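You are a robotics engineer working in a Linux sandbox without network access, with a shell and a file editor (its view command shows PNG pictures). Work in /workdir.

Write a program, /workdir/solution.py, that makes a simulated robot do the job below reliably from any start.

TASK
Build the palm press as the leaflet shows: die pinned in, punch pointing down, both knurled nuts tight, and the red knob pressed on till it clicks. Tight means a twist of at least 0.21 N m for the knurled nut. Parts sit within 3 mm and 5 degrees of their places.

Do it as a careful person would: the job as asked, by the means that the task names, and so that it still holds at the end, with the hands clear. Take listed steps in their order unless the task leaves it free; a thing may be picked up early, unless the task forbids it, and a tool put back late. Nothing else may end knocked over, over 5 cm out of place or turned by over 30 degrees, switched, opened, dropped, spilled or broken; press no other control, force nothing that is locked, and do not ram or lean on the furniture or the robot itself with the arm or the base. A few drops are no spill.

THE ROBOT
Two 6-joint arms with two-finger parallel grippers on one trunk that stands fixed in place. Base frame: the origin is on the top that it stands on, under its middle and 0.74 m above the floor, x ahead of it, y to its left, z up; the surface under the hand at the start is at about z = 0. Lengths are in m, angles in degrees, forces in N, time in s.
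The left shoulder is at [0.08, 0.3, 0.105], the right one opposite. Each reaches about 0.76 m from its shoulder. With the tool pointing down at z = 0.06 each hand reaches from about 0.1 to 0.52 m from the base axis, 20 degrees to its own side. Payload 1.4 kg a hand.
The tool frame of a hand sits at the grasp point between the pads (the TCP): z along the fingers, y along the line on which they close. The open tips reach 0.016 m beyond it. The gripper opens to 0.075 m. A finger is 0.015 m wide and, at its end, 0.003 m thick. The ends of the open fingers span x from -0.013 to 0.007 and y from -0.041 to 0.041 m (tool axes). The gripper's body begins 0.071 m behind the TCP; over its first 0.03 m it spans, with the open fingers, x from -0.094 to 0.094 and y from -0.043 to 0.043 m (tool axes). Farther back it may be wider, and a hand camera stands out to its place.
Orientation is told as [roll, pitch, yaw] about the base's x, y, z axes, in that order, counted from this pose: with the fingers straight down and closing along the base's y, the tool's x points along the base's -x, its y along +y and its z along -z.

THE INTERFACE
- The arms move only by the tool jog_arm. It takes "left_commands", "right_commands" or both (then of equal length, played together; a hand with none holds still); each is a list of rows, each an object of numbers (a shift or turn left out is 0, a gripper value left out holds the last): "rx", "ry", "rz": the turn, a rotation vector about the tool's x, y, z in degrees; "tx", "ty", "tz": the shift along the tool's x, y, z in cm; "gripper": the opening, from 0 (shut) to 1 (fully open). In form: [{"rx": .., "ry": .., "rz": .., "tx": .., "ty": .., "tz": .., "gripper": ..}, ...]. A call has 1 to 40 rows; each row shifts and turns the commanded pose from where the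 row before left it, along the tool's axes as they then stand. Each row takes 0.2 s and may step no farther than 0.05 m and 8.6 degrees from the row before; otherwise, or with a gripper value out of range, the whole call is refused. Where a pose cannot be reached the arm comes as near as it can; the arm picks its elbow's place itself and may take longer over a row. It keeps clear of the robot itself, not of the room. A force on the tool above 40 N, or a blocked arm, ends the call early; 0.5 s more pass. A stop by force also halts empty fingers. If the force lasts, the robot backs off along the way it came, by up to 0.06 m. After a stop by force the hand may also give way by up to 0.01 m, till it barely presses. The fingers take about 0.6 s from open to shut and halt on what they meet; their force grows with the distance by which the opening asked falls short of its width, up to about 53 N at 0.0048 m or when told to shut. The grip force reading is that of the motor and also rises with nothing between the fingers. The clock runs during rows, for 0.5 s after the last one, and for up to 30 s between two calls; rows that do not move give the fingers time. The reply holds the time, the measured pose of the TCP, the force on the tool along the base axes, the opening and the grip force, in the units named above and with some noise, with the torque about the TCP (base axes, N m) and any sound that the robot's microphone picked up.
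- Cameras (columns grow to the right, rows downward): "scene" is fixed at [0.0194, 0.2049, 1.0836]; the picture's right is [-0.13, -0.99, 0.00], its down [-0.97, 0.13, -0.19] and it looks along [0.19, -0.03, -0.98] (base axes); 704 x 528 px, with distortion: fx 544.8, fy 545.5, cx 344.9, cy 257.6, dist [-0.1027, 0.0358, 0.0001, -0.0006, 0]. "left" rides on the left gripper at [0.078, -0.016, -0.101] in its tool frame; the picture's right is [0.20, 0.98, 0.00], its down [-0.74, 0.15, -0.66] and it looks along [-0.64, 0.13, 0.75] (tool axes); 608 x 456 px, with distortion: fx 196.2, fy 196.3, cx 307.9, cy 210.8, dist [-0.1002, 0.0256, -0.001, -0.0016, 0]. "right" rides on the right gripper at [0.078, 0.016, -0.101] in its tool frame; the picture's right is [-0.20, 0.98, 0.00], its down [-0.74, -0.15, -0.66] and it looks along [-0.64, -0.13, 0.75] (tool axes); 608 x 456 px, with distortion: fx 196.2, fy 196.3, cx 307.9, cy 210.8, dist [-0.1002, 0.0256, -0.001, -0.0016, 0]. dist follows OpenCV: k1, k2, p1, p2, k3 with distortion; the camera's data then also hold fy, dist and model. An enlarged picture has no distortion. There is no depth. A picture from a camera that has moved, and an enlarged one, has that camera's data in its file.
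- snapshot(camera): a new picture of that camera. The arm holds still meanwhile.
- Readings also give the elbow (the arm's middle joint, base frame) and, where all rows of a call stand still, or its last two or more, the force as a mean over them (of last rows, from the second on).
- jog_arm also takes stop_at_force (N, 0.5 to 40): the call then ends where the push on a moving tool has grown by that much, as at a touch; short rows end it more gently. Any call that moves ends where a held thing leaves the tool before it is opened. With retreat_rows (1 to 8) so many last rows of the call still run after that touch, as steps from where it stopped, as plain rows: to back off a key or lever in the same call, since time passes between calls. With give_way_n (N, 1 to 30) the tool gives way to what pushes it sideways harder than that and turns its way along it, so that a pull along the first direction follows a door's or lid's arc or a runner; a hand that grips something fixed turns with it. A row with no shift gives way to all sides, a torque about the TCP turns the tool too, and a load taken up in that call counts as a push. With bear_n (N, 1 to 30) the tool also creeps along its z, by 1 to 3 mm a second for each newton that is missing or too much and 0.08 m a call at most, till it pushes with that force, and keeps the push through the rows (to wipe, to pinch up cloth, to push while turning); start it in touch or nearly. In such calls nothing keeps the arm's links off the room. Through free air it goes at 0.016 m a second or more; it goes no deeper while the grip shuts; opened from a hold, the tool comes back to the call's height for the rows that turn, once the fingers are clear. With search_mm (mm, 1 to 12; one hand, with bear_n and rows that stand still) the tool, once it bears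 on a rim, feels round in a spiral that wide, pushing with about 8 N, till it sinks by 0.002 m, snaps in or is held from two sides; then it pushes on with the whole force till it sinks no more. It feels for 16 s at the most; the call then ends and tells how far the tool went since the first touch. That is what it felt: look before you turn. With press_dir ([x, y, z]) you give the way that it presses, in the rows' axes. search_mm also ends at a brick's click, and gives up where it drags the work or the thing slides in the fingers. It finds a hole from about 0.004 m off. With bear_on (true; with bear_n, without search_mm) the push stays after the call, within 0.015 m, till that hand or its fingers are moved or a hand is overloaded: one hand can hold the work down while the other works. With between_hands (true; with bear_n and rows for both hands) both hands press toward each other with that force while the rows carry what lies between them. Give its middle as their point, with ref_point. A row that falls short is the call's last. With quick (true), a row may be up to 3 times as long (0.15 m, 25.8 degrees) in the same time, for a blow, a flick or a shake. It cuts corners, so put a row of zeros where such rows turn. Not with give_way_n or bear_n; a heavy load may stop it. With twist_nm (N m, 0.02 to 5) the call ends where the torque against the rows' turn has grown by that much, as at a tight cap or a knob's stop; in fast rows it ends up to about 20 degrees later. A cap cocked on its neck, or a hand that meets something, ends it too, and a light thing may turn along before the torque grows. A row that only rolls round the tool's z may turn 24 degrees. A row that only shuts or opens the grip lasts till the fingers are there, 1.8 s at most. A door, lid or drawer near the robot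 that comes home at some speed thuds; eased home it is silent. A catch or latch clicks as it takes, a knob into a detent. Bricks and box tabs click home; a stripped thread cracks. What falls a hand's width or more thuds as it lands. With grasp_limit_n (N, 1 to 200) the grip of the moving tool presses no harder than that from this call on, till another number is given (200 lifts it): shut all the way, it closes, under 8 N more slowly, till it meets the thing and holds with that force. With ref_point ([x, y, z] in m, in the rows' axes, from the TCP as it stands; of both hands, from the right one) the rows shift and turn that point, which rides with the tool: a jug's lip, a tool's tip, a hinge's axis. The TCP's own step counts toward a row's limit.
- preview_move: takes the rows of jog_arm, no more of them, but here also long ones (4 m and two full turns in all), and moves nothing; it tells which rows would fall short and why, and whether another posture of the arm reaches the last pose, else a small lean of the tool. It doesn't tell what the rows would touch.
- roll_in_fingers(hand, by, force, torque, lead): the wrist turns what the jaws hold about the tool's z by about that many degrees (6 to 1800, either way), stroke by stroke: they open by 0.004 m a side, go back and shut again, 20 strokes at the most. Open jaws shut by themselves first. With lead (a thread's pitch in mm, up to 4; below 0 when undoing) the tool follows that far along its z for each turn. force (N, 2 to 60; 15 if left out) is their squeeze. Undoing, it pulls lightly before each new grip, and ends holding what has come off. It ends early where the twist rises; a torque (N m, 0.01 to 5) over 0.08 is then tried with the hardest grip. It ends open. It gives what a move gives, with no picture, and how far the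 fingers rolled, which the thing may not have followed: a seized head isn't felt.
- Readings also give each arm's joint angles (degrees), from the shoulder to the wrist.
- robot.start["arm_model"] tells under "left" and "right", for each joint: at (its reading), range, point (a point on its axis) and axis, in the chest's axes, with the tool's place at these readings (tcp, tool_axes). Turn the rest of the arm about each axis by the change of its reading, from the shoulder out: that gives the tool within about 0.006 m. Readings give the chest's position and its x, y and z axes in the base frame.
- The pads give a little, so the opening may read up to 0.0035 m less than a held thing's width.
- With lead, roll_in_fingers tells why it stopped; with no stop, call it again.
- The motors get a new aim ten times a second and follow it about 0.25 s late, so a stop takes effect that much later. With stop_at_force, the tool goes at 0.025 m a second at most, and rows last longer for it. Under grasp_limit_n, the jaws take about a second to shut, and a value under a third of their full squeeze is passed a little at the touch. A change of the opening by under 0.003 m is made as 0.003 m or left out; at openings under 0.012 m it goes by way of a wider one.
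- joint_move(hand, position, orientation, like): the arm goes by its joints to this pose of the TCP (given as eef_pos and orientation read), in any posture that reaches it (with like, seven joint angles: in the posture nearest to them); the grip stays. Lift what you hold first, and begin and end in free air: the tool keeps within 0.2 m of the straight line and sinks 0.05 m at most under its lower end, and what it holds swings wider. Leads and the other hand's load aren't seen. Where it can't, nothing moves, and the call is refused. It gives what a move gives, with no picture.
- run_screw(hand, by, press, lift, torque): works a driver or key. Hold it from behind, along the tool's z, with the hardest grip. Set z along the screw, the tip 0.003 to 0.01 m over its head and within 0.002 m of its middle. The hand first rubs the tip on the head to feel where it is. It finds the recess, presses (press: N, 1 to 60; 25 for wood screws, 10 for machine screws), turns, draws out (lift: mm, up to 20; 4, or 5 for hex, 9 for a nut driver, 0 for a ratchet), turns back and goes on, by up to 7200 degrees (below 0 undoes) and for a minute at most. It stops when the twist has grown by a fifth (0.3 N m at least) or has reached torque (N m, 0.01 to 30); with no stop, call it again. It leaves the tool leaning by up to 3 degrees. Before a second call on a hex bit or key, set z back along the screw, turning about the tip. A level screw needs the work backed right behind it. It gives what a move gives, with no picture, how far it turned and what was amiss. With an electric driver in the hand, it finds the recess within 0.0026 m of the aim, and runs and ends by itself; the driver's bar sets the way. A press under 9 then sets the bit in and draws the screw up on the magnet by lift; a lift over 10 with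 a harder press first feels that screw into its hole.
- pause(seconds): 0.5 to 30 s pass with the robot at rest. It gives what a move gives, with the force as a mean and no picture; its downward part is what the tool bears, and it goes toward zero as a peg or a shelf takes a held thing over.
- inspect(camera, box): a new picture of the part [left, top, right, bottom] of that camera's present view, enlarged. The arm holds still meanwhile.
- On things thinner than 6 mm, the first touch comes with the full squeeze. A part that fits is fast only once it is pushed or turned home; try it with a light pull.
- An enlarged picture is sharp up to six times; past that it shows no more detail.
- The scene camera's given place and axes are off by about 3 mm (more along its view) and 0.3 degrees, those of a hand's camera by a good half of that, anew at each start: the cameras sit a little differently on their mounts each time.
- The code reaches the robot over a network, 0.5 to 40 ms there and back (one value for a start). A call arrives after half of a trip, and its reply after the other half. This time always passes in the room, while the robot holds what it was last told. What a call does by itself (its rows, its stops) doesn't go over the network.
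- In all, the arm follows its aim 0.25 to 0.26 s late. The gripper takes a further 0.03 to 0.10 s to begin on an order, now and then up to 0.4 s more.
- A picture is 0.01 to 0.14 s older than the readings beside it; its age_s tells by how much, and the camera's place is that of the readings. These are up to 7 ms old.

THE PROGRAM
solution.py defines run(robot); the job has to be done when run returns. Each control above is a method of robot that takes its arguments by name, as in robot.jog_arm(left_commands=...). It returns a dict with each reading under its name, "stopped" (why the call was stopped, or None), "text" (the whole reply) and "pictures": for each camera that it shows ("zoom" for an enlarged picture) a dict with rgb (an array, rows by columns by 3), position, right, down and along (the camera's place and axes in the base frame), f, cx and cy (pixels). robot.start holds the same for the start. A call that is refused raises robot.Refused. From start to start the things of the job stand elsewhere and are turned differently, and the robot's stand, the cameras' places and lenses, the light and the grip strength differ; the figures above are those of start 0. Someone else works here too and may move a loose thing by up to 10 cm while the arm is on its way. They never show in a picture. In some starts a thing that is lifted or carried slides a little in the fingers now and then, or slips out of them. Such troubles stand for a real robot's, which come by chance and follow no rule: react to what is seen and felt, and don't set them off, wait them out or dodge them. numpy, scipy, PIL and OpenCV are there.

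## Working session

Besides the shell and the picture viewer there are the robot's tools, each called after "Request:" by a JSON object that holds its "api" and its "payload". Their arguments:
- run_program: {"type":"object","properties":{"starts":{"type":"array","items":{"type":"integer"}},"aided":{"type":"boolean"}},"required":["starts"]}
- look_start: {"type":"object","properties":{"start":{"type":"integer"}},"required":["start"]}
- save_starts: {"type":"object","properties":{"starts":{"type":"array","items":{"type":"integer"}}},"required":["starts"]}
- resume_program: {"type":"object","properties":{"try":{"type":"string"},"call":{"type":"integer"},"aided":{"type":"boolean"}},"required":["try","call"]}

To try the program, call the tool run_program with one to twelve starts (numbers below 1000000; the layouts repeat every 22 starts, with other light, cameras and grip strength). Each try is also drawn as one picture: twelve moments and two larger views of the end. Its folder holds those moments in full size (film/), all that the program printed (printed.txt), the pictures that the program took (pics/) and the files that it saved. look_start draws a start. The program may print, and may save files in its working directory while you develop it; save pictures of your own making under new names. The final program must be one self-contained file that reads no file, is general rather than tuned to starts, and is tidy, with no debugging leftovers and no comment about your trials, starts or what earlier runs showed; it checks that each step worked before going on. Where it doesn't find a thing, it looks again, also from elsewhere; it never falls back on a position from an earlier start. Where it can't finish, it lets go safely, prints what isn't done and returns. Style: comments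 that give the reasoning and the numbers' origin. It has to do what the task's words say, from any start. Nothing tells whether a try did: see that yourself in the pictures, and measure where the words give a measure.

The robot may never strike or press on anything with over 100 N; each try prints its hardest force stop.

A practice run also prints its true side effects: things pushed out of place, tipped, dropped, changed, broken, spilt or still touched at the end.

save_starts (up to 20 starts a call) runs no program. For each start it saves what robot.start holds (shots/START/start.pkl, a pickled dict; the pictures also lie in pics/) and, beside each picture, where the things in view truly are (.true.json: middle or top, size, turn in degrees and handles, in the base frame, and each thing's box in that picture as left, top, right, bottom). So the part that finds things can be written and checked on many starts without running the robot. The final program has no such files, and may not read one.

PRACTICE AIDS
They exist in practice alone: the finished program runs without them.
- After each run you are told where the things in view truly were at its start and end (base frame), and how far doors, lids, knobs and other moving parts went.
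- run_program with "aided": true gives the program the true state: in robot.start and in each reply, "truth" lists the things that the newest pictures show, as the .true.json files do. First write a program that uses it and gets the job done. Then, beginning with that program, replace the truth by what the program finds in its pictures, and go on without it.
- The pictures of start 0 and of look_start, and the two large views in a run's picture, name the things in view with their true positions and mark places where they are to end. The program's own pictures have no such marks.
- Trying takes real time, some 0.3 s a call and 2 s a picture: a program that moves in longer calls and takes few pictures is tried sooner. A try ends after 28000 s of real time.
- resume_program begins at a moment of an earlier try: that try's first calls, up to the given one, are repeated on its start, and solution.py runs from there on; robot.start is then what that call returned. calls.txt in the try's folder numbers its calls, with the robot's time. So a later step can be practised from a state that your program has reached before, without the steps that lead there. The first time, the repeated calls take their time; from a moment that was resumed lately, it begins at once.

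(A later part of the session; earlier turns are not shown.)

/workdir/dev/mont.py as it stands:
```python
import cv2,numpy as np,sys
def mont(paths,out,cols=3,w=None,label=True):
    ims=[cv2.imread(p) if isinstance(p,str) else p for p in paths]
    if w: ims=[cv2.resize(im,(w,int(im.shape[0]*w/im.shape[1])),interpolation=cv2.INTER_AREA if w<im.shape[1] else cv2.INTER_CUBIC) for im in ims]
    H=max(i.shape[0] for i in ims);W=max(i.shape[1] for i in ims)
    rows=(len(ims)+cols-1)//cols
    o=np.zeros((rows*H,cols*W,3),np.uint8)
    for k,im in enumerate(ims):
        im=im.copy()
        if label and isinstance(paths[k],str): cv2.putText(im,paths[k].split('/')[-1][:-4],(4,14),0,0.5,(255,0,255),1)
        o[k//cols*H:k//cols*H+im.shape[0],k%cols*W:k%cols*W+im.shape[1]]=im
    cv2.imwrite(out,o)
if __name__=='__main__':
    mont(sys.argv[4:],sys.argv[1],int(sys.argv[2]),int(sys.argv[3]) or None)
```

Request:
{"api": "run_program", "payload": {"starts": [172,173,174,175,176,177,178,179,180,181,182,183]}}

```text
start 172: the program ran to its end; ended at 1397 s after 883 calls; force stops 0; side effects: none; picture: runs/048_start172/film.png
truly, at the start (base frame, m): brass die middle [0.383, 0.084, 0.01], turned -178.0 degrees; red die pin middle [0.154, -0.232, 0.018], turned 84.0 degrees; ram plate middle [0.461, -0.028, 0.019], turned 105.0 degrees; green crosshead middle [0.349, -0.196, 0.006], turned 86.0 degrees; push rod middle [0.141, -0.039, 0.049], turned -109.0 degrees; brass collar middle [0.148, 0.236, 0.01], turned 136.0 degrees; yellow press spring middle [0.375, 0.158, 0.02], turned -39.0 degrees; white spacer middle [0.208, -0.343, 0.014], turned -72.0 degrees; brass collar middle [0.308, 0.507, 0.01], turned 177.0 degrees; yellow press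 spring middle [0.43, 0.399, 0.02], turned -92.0 degrees; white spacer middle [0.113, -0.126, 0.014], turned 3.0 degrees; red palm knob middle [0.452, -0.208, 0.015], turned -131.0 degrees; knurled nut middle [0.39, -0.065, 0.009], turned 155.0 degrees; knurled nut middle [0.533, -0.221, 0.009], turned 175.0 degrees; wooden rest middle [0.405, 0.29, 0.012], turned -90.0 degrees; press base middle [0.285, 0.08, 0.074], turned -90.0 degrees
truly, at the end (base frame, m): brass die middle [0.28, 0.08, 0.034], turned -90.0 degrees; red die pin middle [0.259, 0.079, 0.031], turned -80.0 degrees; ram plate middle [0.492, -0.032, 0.015], turned 93.0 degrees; green crosshead middle [0.349, -0.196, 0.006], turned 86.0 degrees; push rod middle [0.141, -0.039, 0.049], turned -109.0 degrees; brass collar middle [0.297, 0.022, 0.034], turned -43.0 degrees; yellow press spring middle [0.297, 0.022, 0.064], turned -52.0 degrees; white spacer middle [0.208, -0.343, 0.014], turned -72.0 degrees; brass collar middle [0.297, 0.138, 0.034], turned 107.0 degrees; yellow press spring middle [0.297, 0.138, 0.064], turned -137.0 degrees; white spacer middle [0.113, -0.126, 0.014], turned 3.0 degrees; red palm knob middle [0.452, -0.208, 0.015], turned -131.0 degrees; knurled nut middle [0.39, -0.065, 0.009], turned 155.0 degrees; knurled nut middle [0.533, -0.221, 0.009], turned 175.0 degrees; wooden rest middle [0.405, 0.29, 0.012], turned -90.0 degrees; press base middle [0.285, 0.08, 0.074], turned -90.0 degrees
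Trouble with the ram plate: the left arm stopped: stopped in row 9 (left hand): the held thing left the tool; the commanded pose is now the measured one.
Trouble with the ram plate: no grip brings the ram plate to its place.
Trouble with the ram plate: no grip brings the ram plate to its place.
Trouble with the ram plate: no grip brings the ram plate to its place.
Trouble with the ram plate: no grip brings the ram plate to its place.
Trouble with the ram plate: no grip brings the ram plate to its place.
Trouble with the ram plate: no grip brings the ram plate to its place.
Trouble with the ram plate: from close by it is a ram plate that leans 53 degrees.
Trouble with the ram plate: no grip brings the ram plate to its place.
Trouble with the ram plate: no grip brings the ram plate to its place.
Trouble with the ram plate: the ram plate is not where it was seen.
Trouble with the ram plate: no free way for the right arm.
Stopped: the ram plate could not be built in. Not built in: ram plate, spacer, spacer, crosshead, knurled nut, knurled nut, push rod, knob.

start 173: the program ran to its end; ended at 1512 s after 939 calls; force stops 0; side effects: none; picture: runs/048_start173/film.png
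truly, at the start (base frame, m): brass die middle [0.319, 0.109, 0.01], turned -134.0 degrees; red die pin middle [0.139, -0.264, 0.018], turned -48.0 degrees; ram plate middle [0.194, 0.235, 0.019], turned 92.0 degrees; green crosshead middle [0.378, -0.157, 0.006], turned -94.0 degrees; push rod middle [0.331, -0.351, 0.049], turned -87.0 degrees; brass collar middle [0.227, 0.023, 0.01], turned -99.0 degrees; yellow press spring middle [0.511, 0.15, 0.02], turned -157.0 degrees; white spacer middle [0.402, -0.519, 0.014], turned -176.0 degrees; brass collar middle [0.146, -0.032, 0.01], turned -103.0 degrees; yellow press spring middle [0.194, -0.028, 0.02], turned 42.0 degrees; white spacer middle [0.403, -0.455, 0.014], turned 15.0 degrees; red palm knob middle [0.121, -0.442, 0.015], turned 133.0 degrees; knurled nut middle [0.386, -0.041, 0.009], turned 157.0 degrees; knurled nut middle [0.15, -0.116, 0.009], turned 120.0 degrees; pin block middle [0.33, -0.324, 0.011], turned -87.0 degrees; wooden rest middle [0.405, 0.09, 0.012], turned -90.0 degrees
truly, at the end (base frame, m): brass die middle [0.281, -0.12, 0.034], turned -90.0 degrees; red die pin middle [0.259, -0.12, 0.031], turned -77.0 degrees; ram plate middle [0.297, -0.119, 0.087], turned 90.0 degrees; green crosshead middle [0.297, -0.12, 0.134], turned -90.0 degrees; push rod middle [0.297, -0.119, 0.14], turned -45.0 degrees; brass collar middle [0.297, -0.063, 0.034], turned -112.0 degrees; yellow press spring middle [0.297, -0.178, 0.064], turned 156.0 degrees; white spacer middle [0.297, -0.062, 0.112], turned -99.0 degrees; brass collar middle [0.297, -0.178, 0.034], turned -115.0 degrees; yellow press spring middle [0.297, -0.063, 0.064], turned 89.0 degrees; white spacer middle [0.297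, -0.178, 0.112], turned 77.0 degrees; red palm knob middle [0.297, -0.119, 0.186], turned 180.0 degrees; knurled nut middle [0.297, -0.178, 0.149], turned -159.0 degrees; knurled nut middle [0.297, -0.062, 0.149], turned 80.0 degrees; pin block middle [0.329, -0.324, 0.011], turned -88.0 degrees; press base middle [0.285, -0.12, 0.074], turned -90.0 degrees
Trouble with the die: the die is not where it was seen.
The nut is tight: it bore 0.51 N m.
The nut is tight: it bore 0.52 N m.
The press is built.

start 174: the program ran to its end; ended at 1505 s after 946 calls; force stops 0; side effects: none; picture: runs/048_start174/film.png
truly, at the start (base frame, m): brass die middle [0.254, 0.25, 0.01], turned 106.0 degrees; red die pin middle [0.329, 0.015, 0.018], turned 4.0 degrees; ram plate middle [0.401, 0.286, 0.019], turned -81.0 degrees; green crosshead middle [0.448, -0.289, 0.006], turned -168.0 degrees; push rod middle [0.201, -0.167, 0.049], turned -69.0 degrees; brass collar middle [0.355, 0.4, 0.01], turned -174.0 degrees; yellow press spring middle [0.344, 0.124, 0.02], turned 35.0 degrees; white spacer middle [0.408, 0.085, 0.014], turned -51.0 degrees; brass collar middle [0.219, 0.326, 0.01], turned -125.0 degrees; yellow press spring middle [0.073, 0.088, 0.02], turned 129.0 degrees; white spacer middle [0.233, -0.236, 0.014], turned 36.0 degrees; red palm knob middle [0.319, -0.417, 0.015], turned -145.0 degrees; knurled nut middle [0.425, -0.125, 0.009], turned -176.0 degrees; knurled nut middle [0.315, -0.136, 0.009], turned 145.0 degrees; wooden rest middle [0.355, 0.24, 0.012], turned -90.0 degrees; yellow webbing roll middle [0.575, -0.42, 0.013], turned -90.0 degrees
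truly, at the end (base frame, m): brass die middle [0.232, 0.03, 0.034], turned -90.0 degrees; red die pin middle [0.21, 0.03, 0.031], turned 4.0 degrees; ram plate middle [0.248, 0.03, 0.087], turned 90.0 degrees; green crosshead middle [0.248, 0.031, 0.134], turned -90.0 degrees; push rod middle [0.247, 0.03, 0.14], turned -60.0 degrees; brass collar middle [0.248, 0.088, 0.034], turned 128.0 degrees; yellow press spring middle [0.248, 0.088, 0.064], turned 23.0 degrees; white spacer middle [0.248, 0.088, 0.112], turned -65.0 degrees; brass collar middle [0.248, -0.028, 0.034], turned 130.0 degrees; yellow press spring middle [0.248, -0.029, 0.064], turned 85.0 degrees; white spacer middle [0.247, -0.028, 0.112], turned 111.0 degrees; red palm knob middle [0.247, 0.03, 0.186], turned -55.0 degrees; knurled nut middle [0.247, -0.028, 0.149], turned -154.0 degrees; knurled nut middle [0.248, 0.088, 0.149], turned 115.0 degrees; wooden rest middle [0.355, 0.24, 0.012], turned -90.0 degrees; blue cord spool middle [0.585, 0.49, 0.045], turned -90.0 degrees
Trouble with the crosshead: the press is not where it was seen.
The nut is tight: it bore 0.57 N m.
The nut is tight: it bore 0.58 N m.
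The press is built.

start 175: the program ran to its end; ended at 1617 s after 1060 calls; force stops 0; side effects: none; picture: runs/048_start175/film.png
truly, at the start (base frame, m): brass die middle [0.402, 0.184, 0.01], turned 23.0 degrees; red die pin middle [0.137, 0.17, 0.018], turned 54.0 degrees; ram plate middle [0.268, 0.27, 0.019], turned 51.0 degrees; green crosshead middle [0.195, -0.387, 0.006], turned 159.0 degrees; push rod middle [0.125, -0.069, 0.049], turned -72.0 degrees; brass collar middle [0.336, 0.372, 0.01], turned -17.0 degrees; white spacer middle [0.433, -0.243, 0.014], turned -169.0 degrees; brass collar middle [0.401, 0.115, 0.01], turned 87.0 degrees; yellow press spring middle [0.457, 0.398, 0.02], turned 130.0 degrees; white spacer middle [0.214, -0.064, 0.014], turned 147.0 degrees; red palm knob middle [0.394, -0.019, 0.015], turned -161.0 degrees; knurled nut middle [0.425, -0.086, 0.009], turned 105.0 degrees; knurled nut middle [0.214, -0.121, 0.009], turned -154.0 degrees; wooden rest middle [0.405, 0.29, 0.012], turned -90.0 degrees; press base middle [0.285, 0.08, 0.074], turned -90.0 degrees; yellow webbing roll middle [0.625, -0.37, 0.013], turned -90.0 degrees
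truly, at the end (base frame, m): brass die middle [0.28, 0.08, 0.034], turned -90.0 degrees; red die pin middle [0.259, 0.079, 0.031], turned 24.0 degrees; ram plate middle [0.297, 0.08, 0.087], turned -90.0 degrees; green crosshead middle [0.296, 0.079, 0.134], turned -90.0 degrees; push rod middle [0.296, 0.08, 0.14], turned -32.0 degrees; brass collar middle [0.297, 0.138, 0.034], turned -78.0 degrees; yellow press spring middle [0.297, 0.022, 0.064], turned 95.0 degrees; white spacer middle [0.297, 0.022, 0.112], turned -125.0 degrees; brass collar middle [0.297, 0.022, 0.034], turned 59.0 degrees; yellow press spring middle [0.297, 0.137, 0.064], turned 69.0 degrees; white spacer middle [0.297, 0.138, 0.112], turned 176.0 degrees; red palm knob middle [0.296, 0.08, 0.186], turned -131.0 degrees; knurled nut middle [0.297, 0.022, 0.149], turned 132.0 degrees; knurled nut middle [0.297, 0.138, 0.149], turned -130.0 degrees; wooden rest middle [0.405, 0.29, 0.012], turned -90.0 degrees; press base middle [0.285, 0.08, 0.074], turned -90.0 degrees
The nut is tight: it bore 0.52 N m.
The nut is tight: it bore 0.58 N m.
The press is built.

start 176: the program ran to its end; ended at 1598 s after 1014 calls; force stops 0; side effects: none; picture: runs/048_start176/film.png
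truly, at the start (base frame, m): brass die middle [0.212, 0.49, 0.01], turned 134.0 degrees; red die pin middle [0.373, -0.069, 0.018], turned -87.0 degrees; ram plate middle [0.198, 0.298, 0.019], turned 155.0 degrees; green crosshead middle [0.432, 0.061, 0.006], turned -96.0 degrees; push rod middle [0.246, -0.13, 0.049], turned -77.0 degrees; brass collar middle [0.164, 0.068, 0.01], turned 163.0 degrees; yellow press spring middle [0.494, 0.399, 0.02], turned -162.0 degrees; white spacer middle [0.402, -0.275, 0.014], turned -38.0 degrees; brass collar middle [0.374, 0.182, 0.01], turned -120.0 degrees; yellow press spring middle [0.261, 0.212, 0.02], turned -46.0 degrees; white spacer middle [0.377, 0.061, 0.014], turned 76.0 degrees; red palm knob middle [0.383, -0.146, 0.015], turned 59.0 degrees; knurled nut middle [0.141, 0.139, 0.009], turned 172.0 degrees; knurled nut middle [0.149, -0.073, 0.009], turned 158.0 degrees; wooden rest middle [0.405, 0.29, 0.012], turned -90.0 degrees; press base middle [0.285, 0.08, 0.074], turned -90.0 degrees
truly, at the end (base frame, m): brass die middle [0.28, 0.08, 0.034], turned -90.0 degrees; red die pin middle [0.259, 0.08, 0.031], turned -96.0 degrees; ram plate middle [0.298, 0.081, 0.087], turned 90.0 degrees; green crosshead middle [0.298, 0.08, 0.134], turned -90.0 degrees; push rod middle [0.297, 0.081, 0.14], turned -60.0 degrees; brass collar middle [0.297, 0.138, 0.034], turned -153.0 degrees; yellow press spring middle [0.298, 0.138, 0.064], turned 155.0 degrees; white spacer middle [0.297, 0.138, 0.112], turned 23.0 degrees; brass collar middle [0.297, 0.022, 0.034], turned -162.0 degrees; yellow press spring middle [0.297, 0.022, 0.064], turned -45.0 degrees; white spacer middle [0.297, 0.022, 0.112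], turned 154.0 degrees; red palm knob middle [0.297, 0.08, 0.186], turned 62.0 degrees; knurled nut middle [0.297, 0.022, 0.149], turned -138.0 degrees; knurled nut middle [0.297, 0.138, 0.149], turned -176.0 degrees; wooden rest middle [0.405, 0.29, 0.012], turned -90.0 degrees; press base middle [0.285, 0.08, 0.074], turned -90.0 degrees
The nut is tight: it bore 0.52 N m.
The nut is tight: it bore 0.50 N m.
The press is built.

start 177: the program ran to its end; ended at 1680 s after 1081 calls; force stops 0; side effects: none; picture: runs/048_start177/film.png
truly, at the start (base frame, m): brass die middle [0.254, 0.39, 0.01], turned 166.0 degrees; red die pin middle [0.322, 0.125, 0.018], turned 93.0 degrees; ram plate middle [0.423, -0.001, 0.019], turned 70.0 degrees; green crosshead middle [0.431, -0.305, 0.006], turned -79.0 degrees; push rod middle [0.187, -0.215, 0.049], turned -122.0 degrees; brass collar middle [0.231, 0.152, 0.01], turned -81.0 degrees; yellow press spring middle [0.453, 0.305, 0.02], turned 35.0 degrees; white spacer middle [0.431, -0.113, 0.014], turned 137.0 degrees; brass collar middle [0.105, 0.191, 0.01], turned 94.0 degrees; yellow press spring middle [0.27, 0.114, 0.02], turned -10.0 degrees; white spacer middle [0.372, -0.109, 0.014], turned -5.0 degrees; red palm knob middle [0.244, -0.332, 0.015], turned 70.0 degrees; knurled nut middle [0.383, -0.196, 0.009], turned -177.0 degrees; knurled nut middle [0.303, -0.441, 0.009], turned 168.0 degrees; wooden rest middle [0.405, 0.19, 0.012], turned -90.0 degrees; pin block middle [0.201, -0.192, 0.011], turned -122.0 degrees
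truly, at the end (base frame, m): brass die middle [0.28, -0.02, 0.034], turned -90.0 degrees; red die pin middle [0.259, -0.02, 0.031], turned 108.0 degrees; ram plate middle [0.297, -0.02, 0.087], turned 90.0 degrees; green crosshead middle [0.296, -0.021, 0.134], turned 90.0 degrees; push rod middle [0.296, -0.021, 0.14], turned -61.0 degrees; brass collar middle [0.296, 0.038, 0.034], turned -81.0 degrees; yellow press spring middle [0.298, 0.038, 0.064], turned -10.0 degrees; white spacer middle [0.297, 0.038, 0.112], turned 168.0 degrees; brass collar middle [0.297, -0.078, 0.034], turned 155.0 degrees; yellow press spring middle [0.297, -0.078, 0.064], turned -26.0 degrees; white spacer middle [0.297, -0.078, 0.112], turned 10.0 degrees; red palm knob middle [0.296, -0.021, 0.186], turned 174.0 degrees; knurled nut middle [0.297, -0.078, 0.149], turned 179.0 degrees; knurled nut middle [0.297, 0.038, 0.149], turned -117.0 degrees; pin block middle [0.201, -0.193, 0.011], turned -122.0 degrees; wooden rest middle [0.405, 0.19, 0.012], turned -90.0 degrees
Trouble with the ram plate: the ram plate is not where it was seen.
The nut is tight: it bore 0.62 N m.
Trouble with the knurled nut: the right arm stopped: stopped in row 6 (right hand): the held thing left the tool; the commanded pose is now the measured one.
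The nut is tight: it bore 0.62 N m.
The press is built.

start 178: the program ran to its end; ended at 1397 s after 879 calls; force stops 0; side effects: none; picture: runs/048_start178/film.png
truly, at the start (base frame, m): brass die middle [0.149, 0.084, 0.01], turned 170.0 degrees; red die pin middle [0.152, -0.068, 0.018], turned -15.0 degrees; ram plate middle [0.167, 0.428, 0.019], turned -147.0 degrees; green crosshead middle [0.402, 0.054, 0.006], turned 104.0 degrees; push rod middle [0.216, -0.143, 0.049], turned -87.0 degrees; brass collar middle [0.358, 0.212, 0.01], turned 140.0 degrees; yellow press spring middle [0.255, 0.342, 0.02], turned -165.0 degrees; white spacer middle [0.331, -0.065, 0.014], turned 56.0 degrees; brass collar middle [0.463, 0.101, 0.01], turned -10.0 degrees; yellow press spring middle [0.46, 0.194, 0.02], turned 32.0 degrees; white spacer middle [0.275, -0.17, 0.014], turned -146.0 degrees; red palm knob middle [0.229, -0.262, 0.015], turned 92.0 degrees; knurled nut middle [0.283, 0.259, 0.009], turned 8.0 degrees; knurled nut middle [0.306, -0.352, 0.009], turned 0.0 degrees; wooden rest middle [0.405, 0.29, 0.012], turned -90.0 degrees; press base middle [0.285, 0.08, 0.074], turned -90.0 degrees
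truly, at the end (base frame, m): brass die middle [0.281, 0.08, 0.034], turned -91.0 degrees; red die pin middle [0.259, 0.08, 0.031], turned 17.0 degrees; ram plate middle [0.297, 0.08, 0.087], turned 90.0 degrees; green crosshead middle [0.297, 0.081, 0.134], turned 90.0 degrees; push rod middle [0.297, 0.08, 0.14], turned -60.0 degrees; brass collar middle [0.297, 0.022, 0.034], turned 112.0 degrees; yellow press spring middle [0.297, 0.022, 0.064], turned 105.0 degrees; white spacer middle [0.297, 0.022, 0.112], turned 27.0 degrees; brass collar middle [0.297, 0.138, 0.034], turned -37.0 degrees; yellow press spring middle [0.297, 0.138, 0.064], turned 8.0 degrees; white spacer middle [0.297, 0.138, 0.112], turned -130.0 degrees; red palm knob middle [0.297, 0.08, 0.186], turned 108.0 degrees; knurled nut middle [0.297, 0.138, 0.149], turned -32.0 degrees; knurled nut middle [0.297, 0.022, 0.149], turned 61.0 degrees; wooden rest middle [0.405, 0.29, 0.012], turned -90.0 degrees; press base middle [0.285, 0.08, 0.074], turned -90.0 degrees
The nut is tight: it bore 0.53 N m.
The nut is tight: it bore 0.51 N m.
The press is built.

start 179: the program ran to its end; ended at 1447 s after 916 calls; force stops 0; side effects: none; picture: runs/048_start179/film.png
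truly, at the start (base frame, m): brass die middle [0.109, 0.039, 0.01], turned -157.0 degrees; red die pin middle [0.227, -0.224, 0.018], turned 158.0 degrees; ram plate middle [0.547, 0.281, 0.019], turned 122.0 degrees; green crosshead middle [0.45, -0.231, 0.006], turned -81.0 degrees; push rod middle [0.287, -0.219, 0.049], turned -120.0 degrees; brass collar middle [0.252, 0.115, 0.01], turned -76.0 degrees; yellow press spring middle [0.237, 0.369, 0.02], turned -137.0 degrees; white spacer middle [0.159, -0.098, 0.014], turned 144.0 degrees; brass collar middle [0.176, 0.008, 0.01], turned -8.0 degrees; yellow press spring middle [0.322, 0.163, 0.02], turned 74.0 degrees; white spacer middle [0.337, -0.423, 0.014], turned 161.0 degrees; red palm knob middle [0.193, -0.297, 0.015], turned 175.0 degrees; knurled nut middle [0.476, 0.023, 0.009], turned -154.0 degrees; knurled nut middle [0.472, -0.033, 0.009], turned -35.0 degrees; wooden rest middle [0.405, 0.19, 0.012], turned -90.0 degrees; pin block middle [0.301, -0.196, 0.011], turned -120.0 degrees
truly, at the end (base frame, m): brass die middle [0.281, -0.02, 0.034], turned -90.0 degrees; red die pin middle [0.259, -0.02, 0.031], turned -126.0 degrees; ram plate middle [0.297, -0.02, 0.087], turned 90.0 degrees; green crosshead middle [0.297, -0.02, 0.134], turned -90.0 degrees; push rod middle [0.296, -0.02, 0.14], turned -89.0 degrees; brass collar middle [0.297, -0.078, 0.034], turned -103.0 degrees; yellow press spring middle [0.297, -0.078, 0.064], turned 120.0 degrees; white spacer middle [0.298, 0.038, 0.112], turned 174.0 degrees; brass collar middle [0.297, 0.038, 0.034], turned 25.0 degrees; yellow press spring middle [0.297, 0.038, 0.064], turned 60.0 degrees; red palm knob middle [0.296,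 -0.02, 0.186], turned -64.0 degrees; knurled nut middle [0.297, -0.078, 0.149], turned -159.0 degrees; knurled nut middle [0.297, 0.038, 0.149], turned -32.0 degrees; pin block middle [0.299, -0.197, 0.011], turned -120.0 degrees; wooden rest middle [0.405, 0.19, 0.012], turned -90.0 degrees; blue cord spool middle [0.635, 0.44, 0.045], turned -90.0 degrees
The nut is tight: it bore 0.49 N m.
The nut is tight: it bore 0.48 N m.
The press is built.

start 180: the program ran to its end; ended at 1543 s after 933 calls; force stops 0; side effects: none; picture: runs/048_start180/film.png
truly, at the start (base frame, m): brass die middle [0.164, 0.004, 0.01], turned -138.0 degrees; red die pin middle [0.392, -0.286, 0.018], turned 100.0 degrees; ram plate middle [0.206, 0.207, 0.019], turned 151.0 degrees; green crosshead middle [0.306, -0.575, 0.006], turned -171.0 degrees; push rod middle [0.315, -0.32, 0.049], turned -68.0 degrees; brass collar middle [0.521, 0.104, 0.01], turned 135.0 degrees; yellow press spring middle [0.317, 0.145, 0.02], turned 72.0 degrees; white spacer middle [0.381, -0.427, 0.014], turned -100.0 degrees; brass collar middle [0.507, 0.166, 0.01], turned -43.0 degrees; yellow press spring middle [0.127, 0.095, 0.02], turned -11.0 degrees; white spacer middle [0.354, -0.38, 0.014], turned 4.0 degrees; red palm knob middle [0.221, -0.301, 0.015], turned 93.0 degrees; knurled nut middle [0.39, -0.171, 0.009], turned 110.0 degrees; knurled nut middle [0.157, -0.287, 0.009], turned 147.0 degrees; pin block middle [0.305, -0.295, 0.011], turned -68.0 degrees; leaflet middle [0.572, -0.166, 0.133], turned -91.0 degrees
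truly, at the end (base frame, m): brass die middle [0.281, -0.12, 0.034], turned -90.0 degrees; red die pin middle [0.259, -0.12, 0.031], turned 125.0 degrees; ram plate middle [0.297, -0.12, 0.087], turned 90.0 degrees; green crosshead middle [0.297, -0.119, 0.134], turned -90.0 degrees; push rod middle [0.297, -0.12, 0.14], turned -23.0 degrees; brass collar middle [0.297, -0.178, 0.034], turned 120.0 degrees; yellow press spring middle [0.297, -0.062, 0.064], turned 57.0 degrees; white spacer middle [0.297, -0.062, 0.112], turned -19.0 degrees; brass collar middle [0.297, -0.063, 0.034], turned -92.0 degrees; yellow press spring middle [0.296, -0.178, 0.064], turned -56.0 degrees; red palm knob middle [0.297, -0.12, 0.186], turned -177.0 degrees; knurled nut middle [0.297, -0.062, 0.149], turned 128.0 degrees; knurled nut middle [0.297, -0.178, 0.149], turned 67.0 degrees; pin block middle [0.304, -0.295, 0.011], turned -68.0 degrees; press base middle [0.285, -0.12, 0.074], turned -90.0 degrees; leaflet middle [0.572, -0.166, 0.133], turned -91.0 degrees
Trouble with the ram plate: the ram plate is not where it was seen.
The nut is tight: it bore 0.53 N m.
The nut is tight: it bore 0.53 N m.
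The press is built.

start 181: the program ran to its end; ended at 1540 s after 909 calls; force stops 0; side effects: none; picture: runs/048_start181/film.png
truly, at the start (base frame, m): brass die middle [0.122, 0.075, 0.01], turned -167.0 degrees; red die pin middle [0.126, -0.459, 0.018], turned -103.0 degrees; ram plate middle [0.364, 0.308, 0.019], turned -138.0 degrees; green crosshead middle [0.383, -0.202, 0.006], turned 35.0 degrees; push rod middle [0.228, -0.213, 0.049], turned -102.0 degrees; brass collar middle [0.094, -0.027, 0.01], turned -128.0 degrees; yellow press spring middle [0.196, 0.068, 0.02], turned -33.0 degrees; white spacer middle [0.391, 0.017, 0.014], turned 151.0 degrees; yellow press spring middle [0.239, 0.293, 0.02], turned -168.0 degrees; white spacer middle [0.055, -0.125, 0.014], turned -37.0 degrees; red palm knob middle [0.35, -0.405, 0.015], turned -78.0 degrees; knurled nut middle [0.265, 0.119, 0.009], turned 158.0 degrees; knurled nut middle [0.441, 0.036, 0.009], turned 58.0 degrees; wooden rest middle [0.405, 0.19, 0.012], turned -90.0 degrees; pin block middle [0.234, -0.186, 0.011], turned -102.0 degrees; blue cord spool middle [0.635, 0.44, 0.045], turned -90.0 degrees
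truly, at the end (base frame, m): brass die middle [0.281, -0.02, 0.034], turned -91.0 degrees; red die pin middle [0.259, -0.02, 0.031], turned 62.0 degrees; ram plate middle [0.298, -0.02, 0.087], turned 90.0 degrees; green crosshead middle [0.298, -0.02, 0.134], turned 90.0 degrees; push rod middle [0.297, -0.02, 0.14], turned -60.0 degrees; brass collar middle [0.297, 0.038, 0.034], turned 142.0 degrees; yellow press spring middle [0.297, -0.078, 0.064], turned -122.0 degrees; white spacer middle [0.297, -0.078, 0.112], turned 109.0 degrees; brass collar middle [0.297, -0.078, 0.034], turned -148.0 degrees; yellow press spring middle [0.297, 0.038, 0.064], turned 118.0 degrees; white spacer middle [0.297, 0.038, 0.112], turned 26.0 degrees; red palm knob middle [0.297, -0.02, 0.186], turned -17.0 degrees; knurled nut middle [0.297, -0.078, 0.149], turned 126.0 degrees; knurled nut middle [0.297, 0.038, 0.149], turned 4.0 degrees; pin block middle [0.233, -0.188, 0.011], turned -103.0 degrees; wooden rest middle [0.405, 0.19, 0.012], turned -90.0 degrees
The nut is tight: it bore 0.50 N m.
The nut is tight: it bore 0.69 N m.
The press is built.

start 182: the program ran to its end; ended at 1433 s after 903 calls; force stops 0; side effects: none; picture: runs/048_start182/film.png
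truly, at the start (base frame, m): brass die middle [0.391, -0.005, 0.01], turned 13.0 degrees; red die pin middle [0.405, -0.222, 0.018], turned 165.0 degrees; ram plate middle [0.458, 0.445, 0.019], turned 132.0 degrees; green crosshead middle [0.239, -0.24, 0.006], turned -20.0 degrees; push rod middle [0.215, -0.121, 0.049], turned -59.0 degrees; brass collar middle [0.33, 0.249, 0.01], turned -28.0 degrees; yellow press spring middle [0.181, 0.057, 0.02], turned -177.0 degrees; white spacer middle [0.283, -0.124, 0.014], turned 125.0 degrees; brass collar middle [0.082, 0.105, 0.01], turned 102.0 degrees; yellow press spring middle [0.241, 0.223, 0.02], turned 36.0 degrees; white spacer middle [0.407, 0.083, 0.014], turned 28.0 degrees; red palm knob middle [0.387, -0.13, 0.015], turned 118.0 degrees; knurled nut middle [0.134, 0.09, 0.009], turned -174.0 degrees; knurled nut middle [0.456, -0.245, 0.009], turned 64.0 degrees; wooden rest middle [0.405, 0.29, 0.012], turned -90.0 degrees; press base middle [0.285, 0.08, 0.074], turned -90.0 degrees
truly, at the end (base frame, m): brass die middle [0.281, 0.079, 0.034], turned -90.0 degrees; red die pin middle [0.259, 0.08, 0.031], turned -141.0 degrees; ram plate middle [0.297, 0.08, 0.087], turned 90.0 degrees; green crosshead middle [0.298, 0.08, 0.134], turned 90.0 degrees; push rod middle [0.297, 0.08, 0.14], turned -29.0 degrees; brass collar middle [0.297, 0.138, 0.034], turned -41.0 degrees; yellow press spring middle [0.297, 0.138, 0.064], turned -152.0 degrees; white spacer middle [0.297, 0.022, 0.112], turned 106.0 degrees; brass collar middle [0.297, 0.022, 0.034], turned 100.0 degrees; yellow press spring middle [0.297, 0.022, 0.064], turned -8.0 degrees; white spacer middle [0.297, 0.138, 0.112], turned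 57.0 degrees; red palm knob middle [0.297, 0.08, 0.186], turned 118.0 degrees; knurled nut middle [0.297, 0.138, 0.149], turned -140.0 degrees; knurled nut middle [0.297, 0.022, 0.149], turned 119.0 degrees; wooden rest middle [0.405, 0.29, 0.012], turned -90.0 degrees; pin block middle [0.199, -0.097, 0.011], turned -60.0 degrees
The nut is tight: it bore 0.59 N m.
The nut is tight: it bore 0.57 N m.
The press is built.

start 183: the program ran to its end; ended at 1540 s after 977 calls; force stops 0; side effects: none; picture: runs/048_start183/film.png
truly, at the start (base frame, m): brass die middle [0.309, 0.403, 0.01], turned 151.0 degrees; red die pin middle [0.273, -0.155, 0.018], turned -71.0 degrees; ram plate middle [0.524, 0.267, 0.019], turned 92.0 degrees; green crosshead middle [0.358, -0.227, 0.006], turned -70.0 degrees; push rod middle [0.141, -0.172, 0.049], turned -87.0 degrees; brass collar middle [0.417, 0.026, 0.01], turned 85.0 degrees; yellow press spring middle [0.225, 0.111, 0.02], turned -19.0 degrees; white spacer middle [0.317, -0.33, 0.014], turned 84.0 degrees; brass collar middle [0.177, 0.036, 0.01], turned -124.0 degrees; yellow press spring middle [0.293, 0.108, 0.02], turned 72.0 degrees; white spacer middle [0.234, -0.422, 0.014], turned 96.0 degrees; red palm knob middle [0.347, -0.484, 0.015], turned 36.0 degrees; knurled nut middle [0.435, -0.055, 0.009], turned -174.0 degrees; knurled nut middle [0.185, -0.307, 0.009], turned -158.0 degrees; wooden rest middle [0.405, 0.19, 0.012], turned -90.0 degrees; blue cord spool middle [0.635, 0.44, 0.045], turned -90.0 degrees
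truly, at the end (base frame, m): brass die middle [0.28, -0.02, 0.034], turned -91.0 degrees; ram plate middle [0.297, -0.021, 0.087], turned 90.0 degrees; green crosshead middle [0.297, -0.02, 0.134], turned -90.0 degrees; push rod middle [0.297, -0.021, 0.14], turned -73.0 degrees; brass collar middle [0.297, 0.038, 0.034], turned 86.0 degrees; white spacer middle [0.297, 0.038, 0.112], turned 159.0 degrees; white spacer middle [0.297, -0.078, 0.112], turned -174.0 degrees; red palm knob middle [0.297, -0.021, 0.186], turned 111.0 degrees; knurled nut middle [0.297, 0.038, 0.149], turned 171.0 degrees; knurled nut middle [0.297, -0.078, 0.149], turned -93.0 degrees; wooden rest middle [0.405, 0.19, 0.012], turned -90.0 degrees; pin block middle [0.139, -0.145, 0.011], turned -87.0 degrees; blue cord spool middle [0.635, 0.44, 0.045], turned -90.0 degrees; yellow webbing roll middle [0.625, -0.47, 0.013], turned -90.0 degrees
Trouble with the collar: the collar is not where it was seen.
The nut is tight: it bore 0.57 N m.
Trouble with the knurled nut: the right arm stopped: stopped in row 7 (right hand): the held thing left the tool; the commanded pose is now the measured one.
The nut is tight: it bore 0.60 N m.
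The press is built.
```

View /workdir/runs/048_start183/film.png

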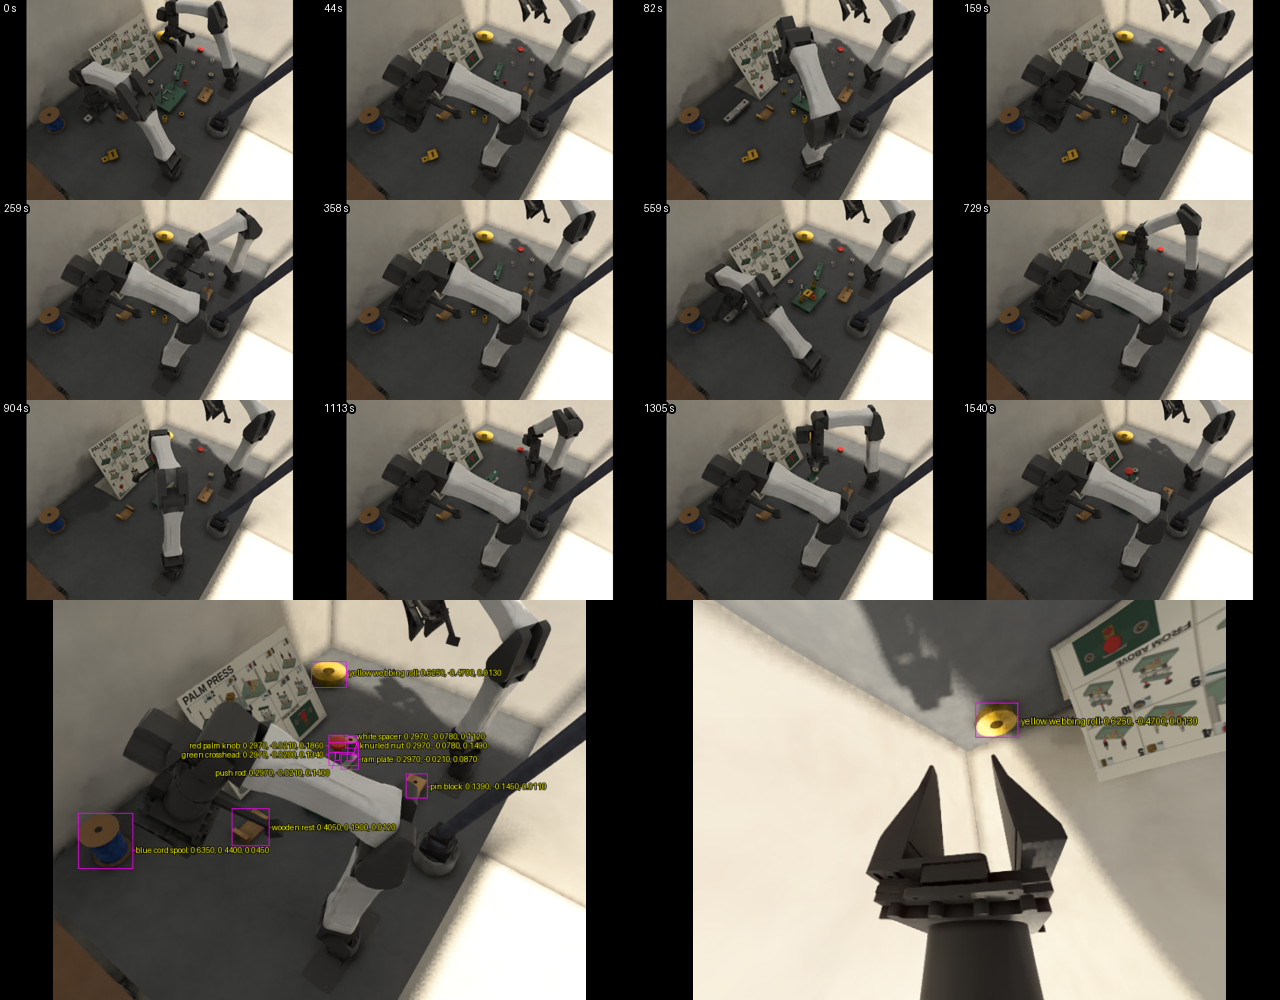

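View /workdir/runs/048_start172/film.png

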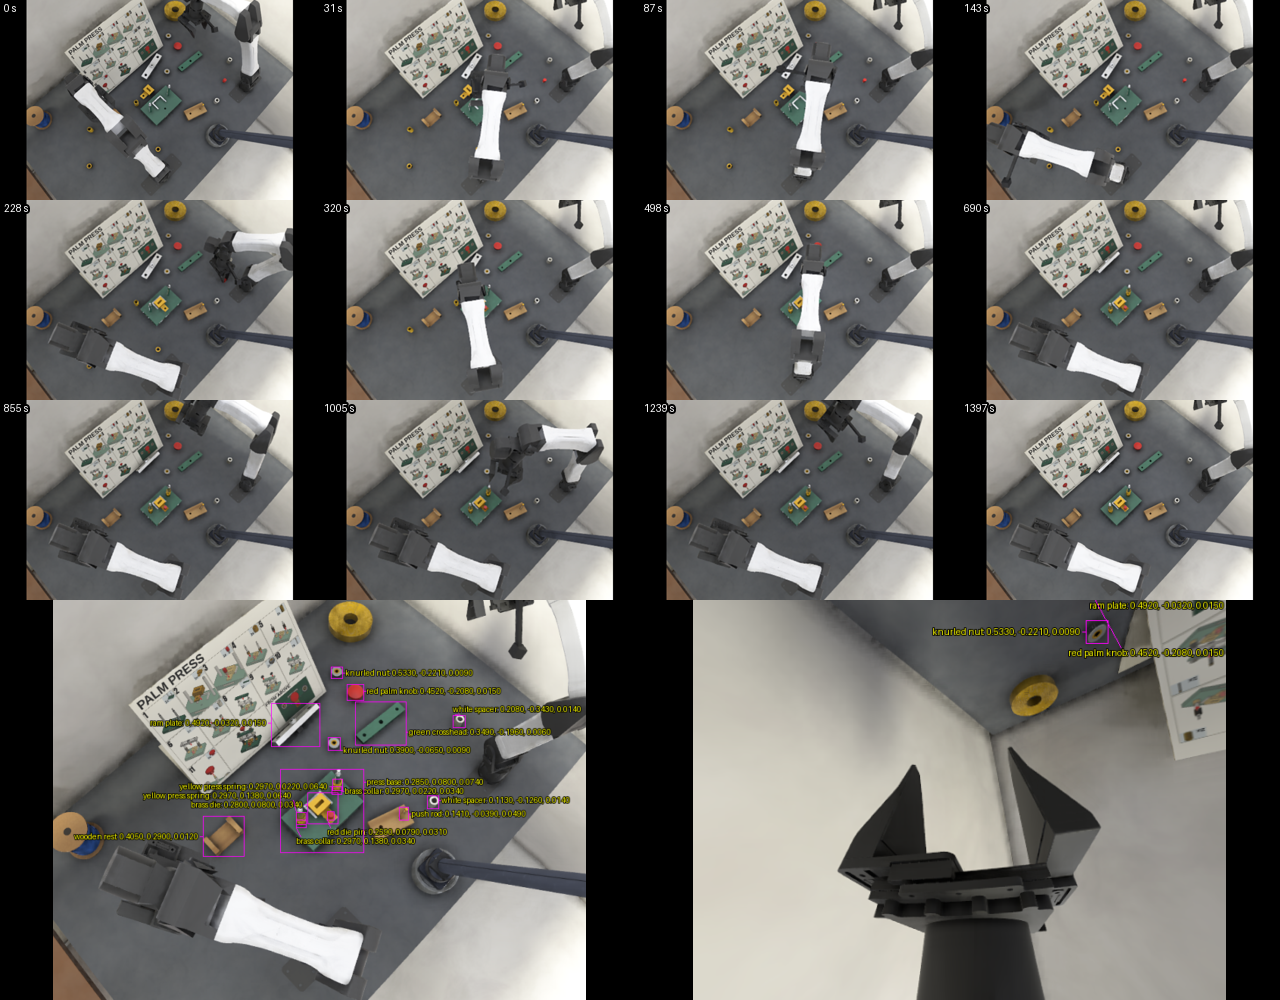

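```bash
cd /workdir/runs; ls 048_start183 048_start183/film; ls 048_start183/pics | grep png | sort -n | tail -8;  ls 048_start179/pics | grep png | sort -n | tail -4; ls 048_start180/pics | grep png | sort -n | tail -4; grep -n "left the tool" 048_start172/calls.txt | head; sed -n 1,5p 048_start172/calls.txt | cut -c1-200
```

```text
048_start183:
calls.txt
film
film.png
pics
printed.txt
solution.py

048_start183/film:
00_0s.png
01_44s.png
02_82s.png
03_159s.png
04_259s.png
05_358s.png
06_559s.png
07_729s.png
08_904s.png
09_1113s.png
10_1305s.png
11_1540s.png
1003_zoom.png
1010_zoom.png
1013_zoom.png
1014_zoom.png
1018_zoom.png
1019_zoom.png
1037_zoom.png
1038_zoom.png
942_zoom.png
943_zoom.png
973_zoom.png
974_zoom.png
968_zoom.png
969_zoom.png
990_zoom.png
991_zoom.png
1 3.6 s jog_arm
2 7.0 s jog_arm
3 7.0 s snapshot
4 7.2 s inspect
5 8.4 s joint_move
```

```bash
cd /workdir/dev; R=../runs; python3 mont.py /workdir/view/x.png 3 520 $R/048_start183/pics/{1010,1013,1018}_zoom.png $R/048_start183/pics/{1037,1038}_zoom.png $R/048_start179/pics/{942,973}_zoom.png $R/048_start180/pics/{968,990}_zoom.png
```

```text
(no output)
```

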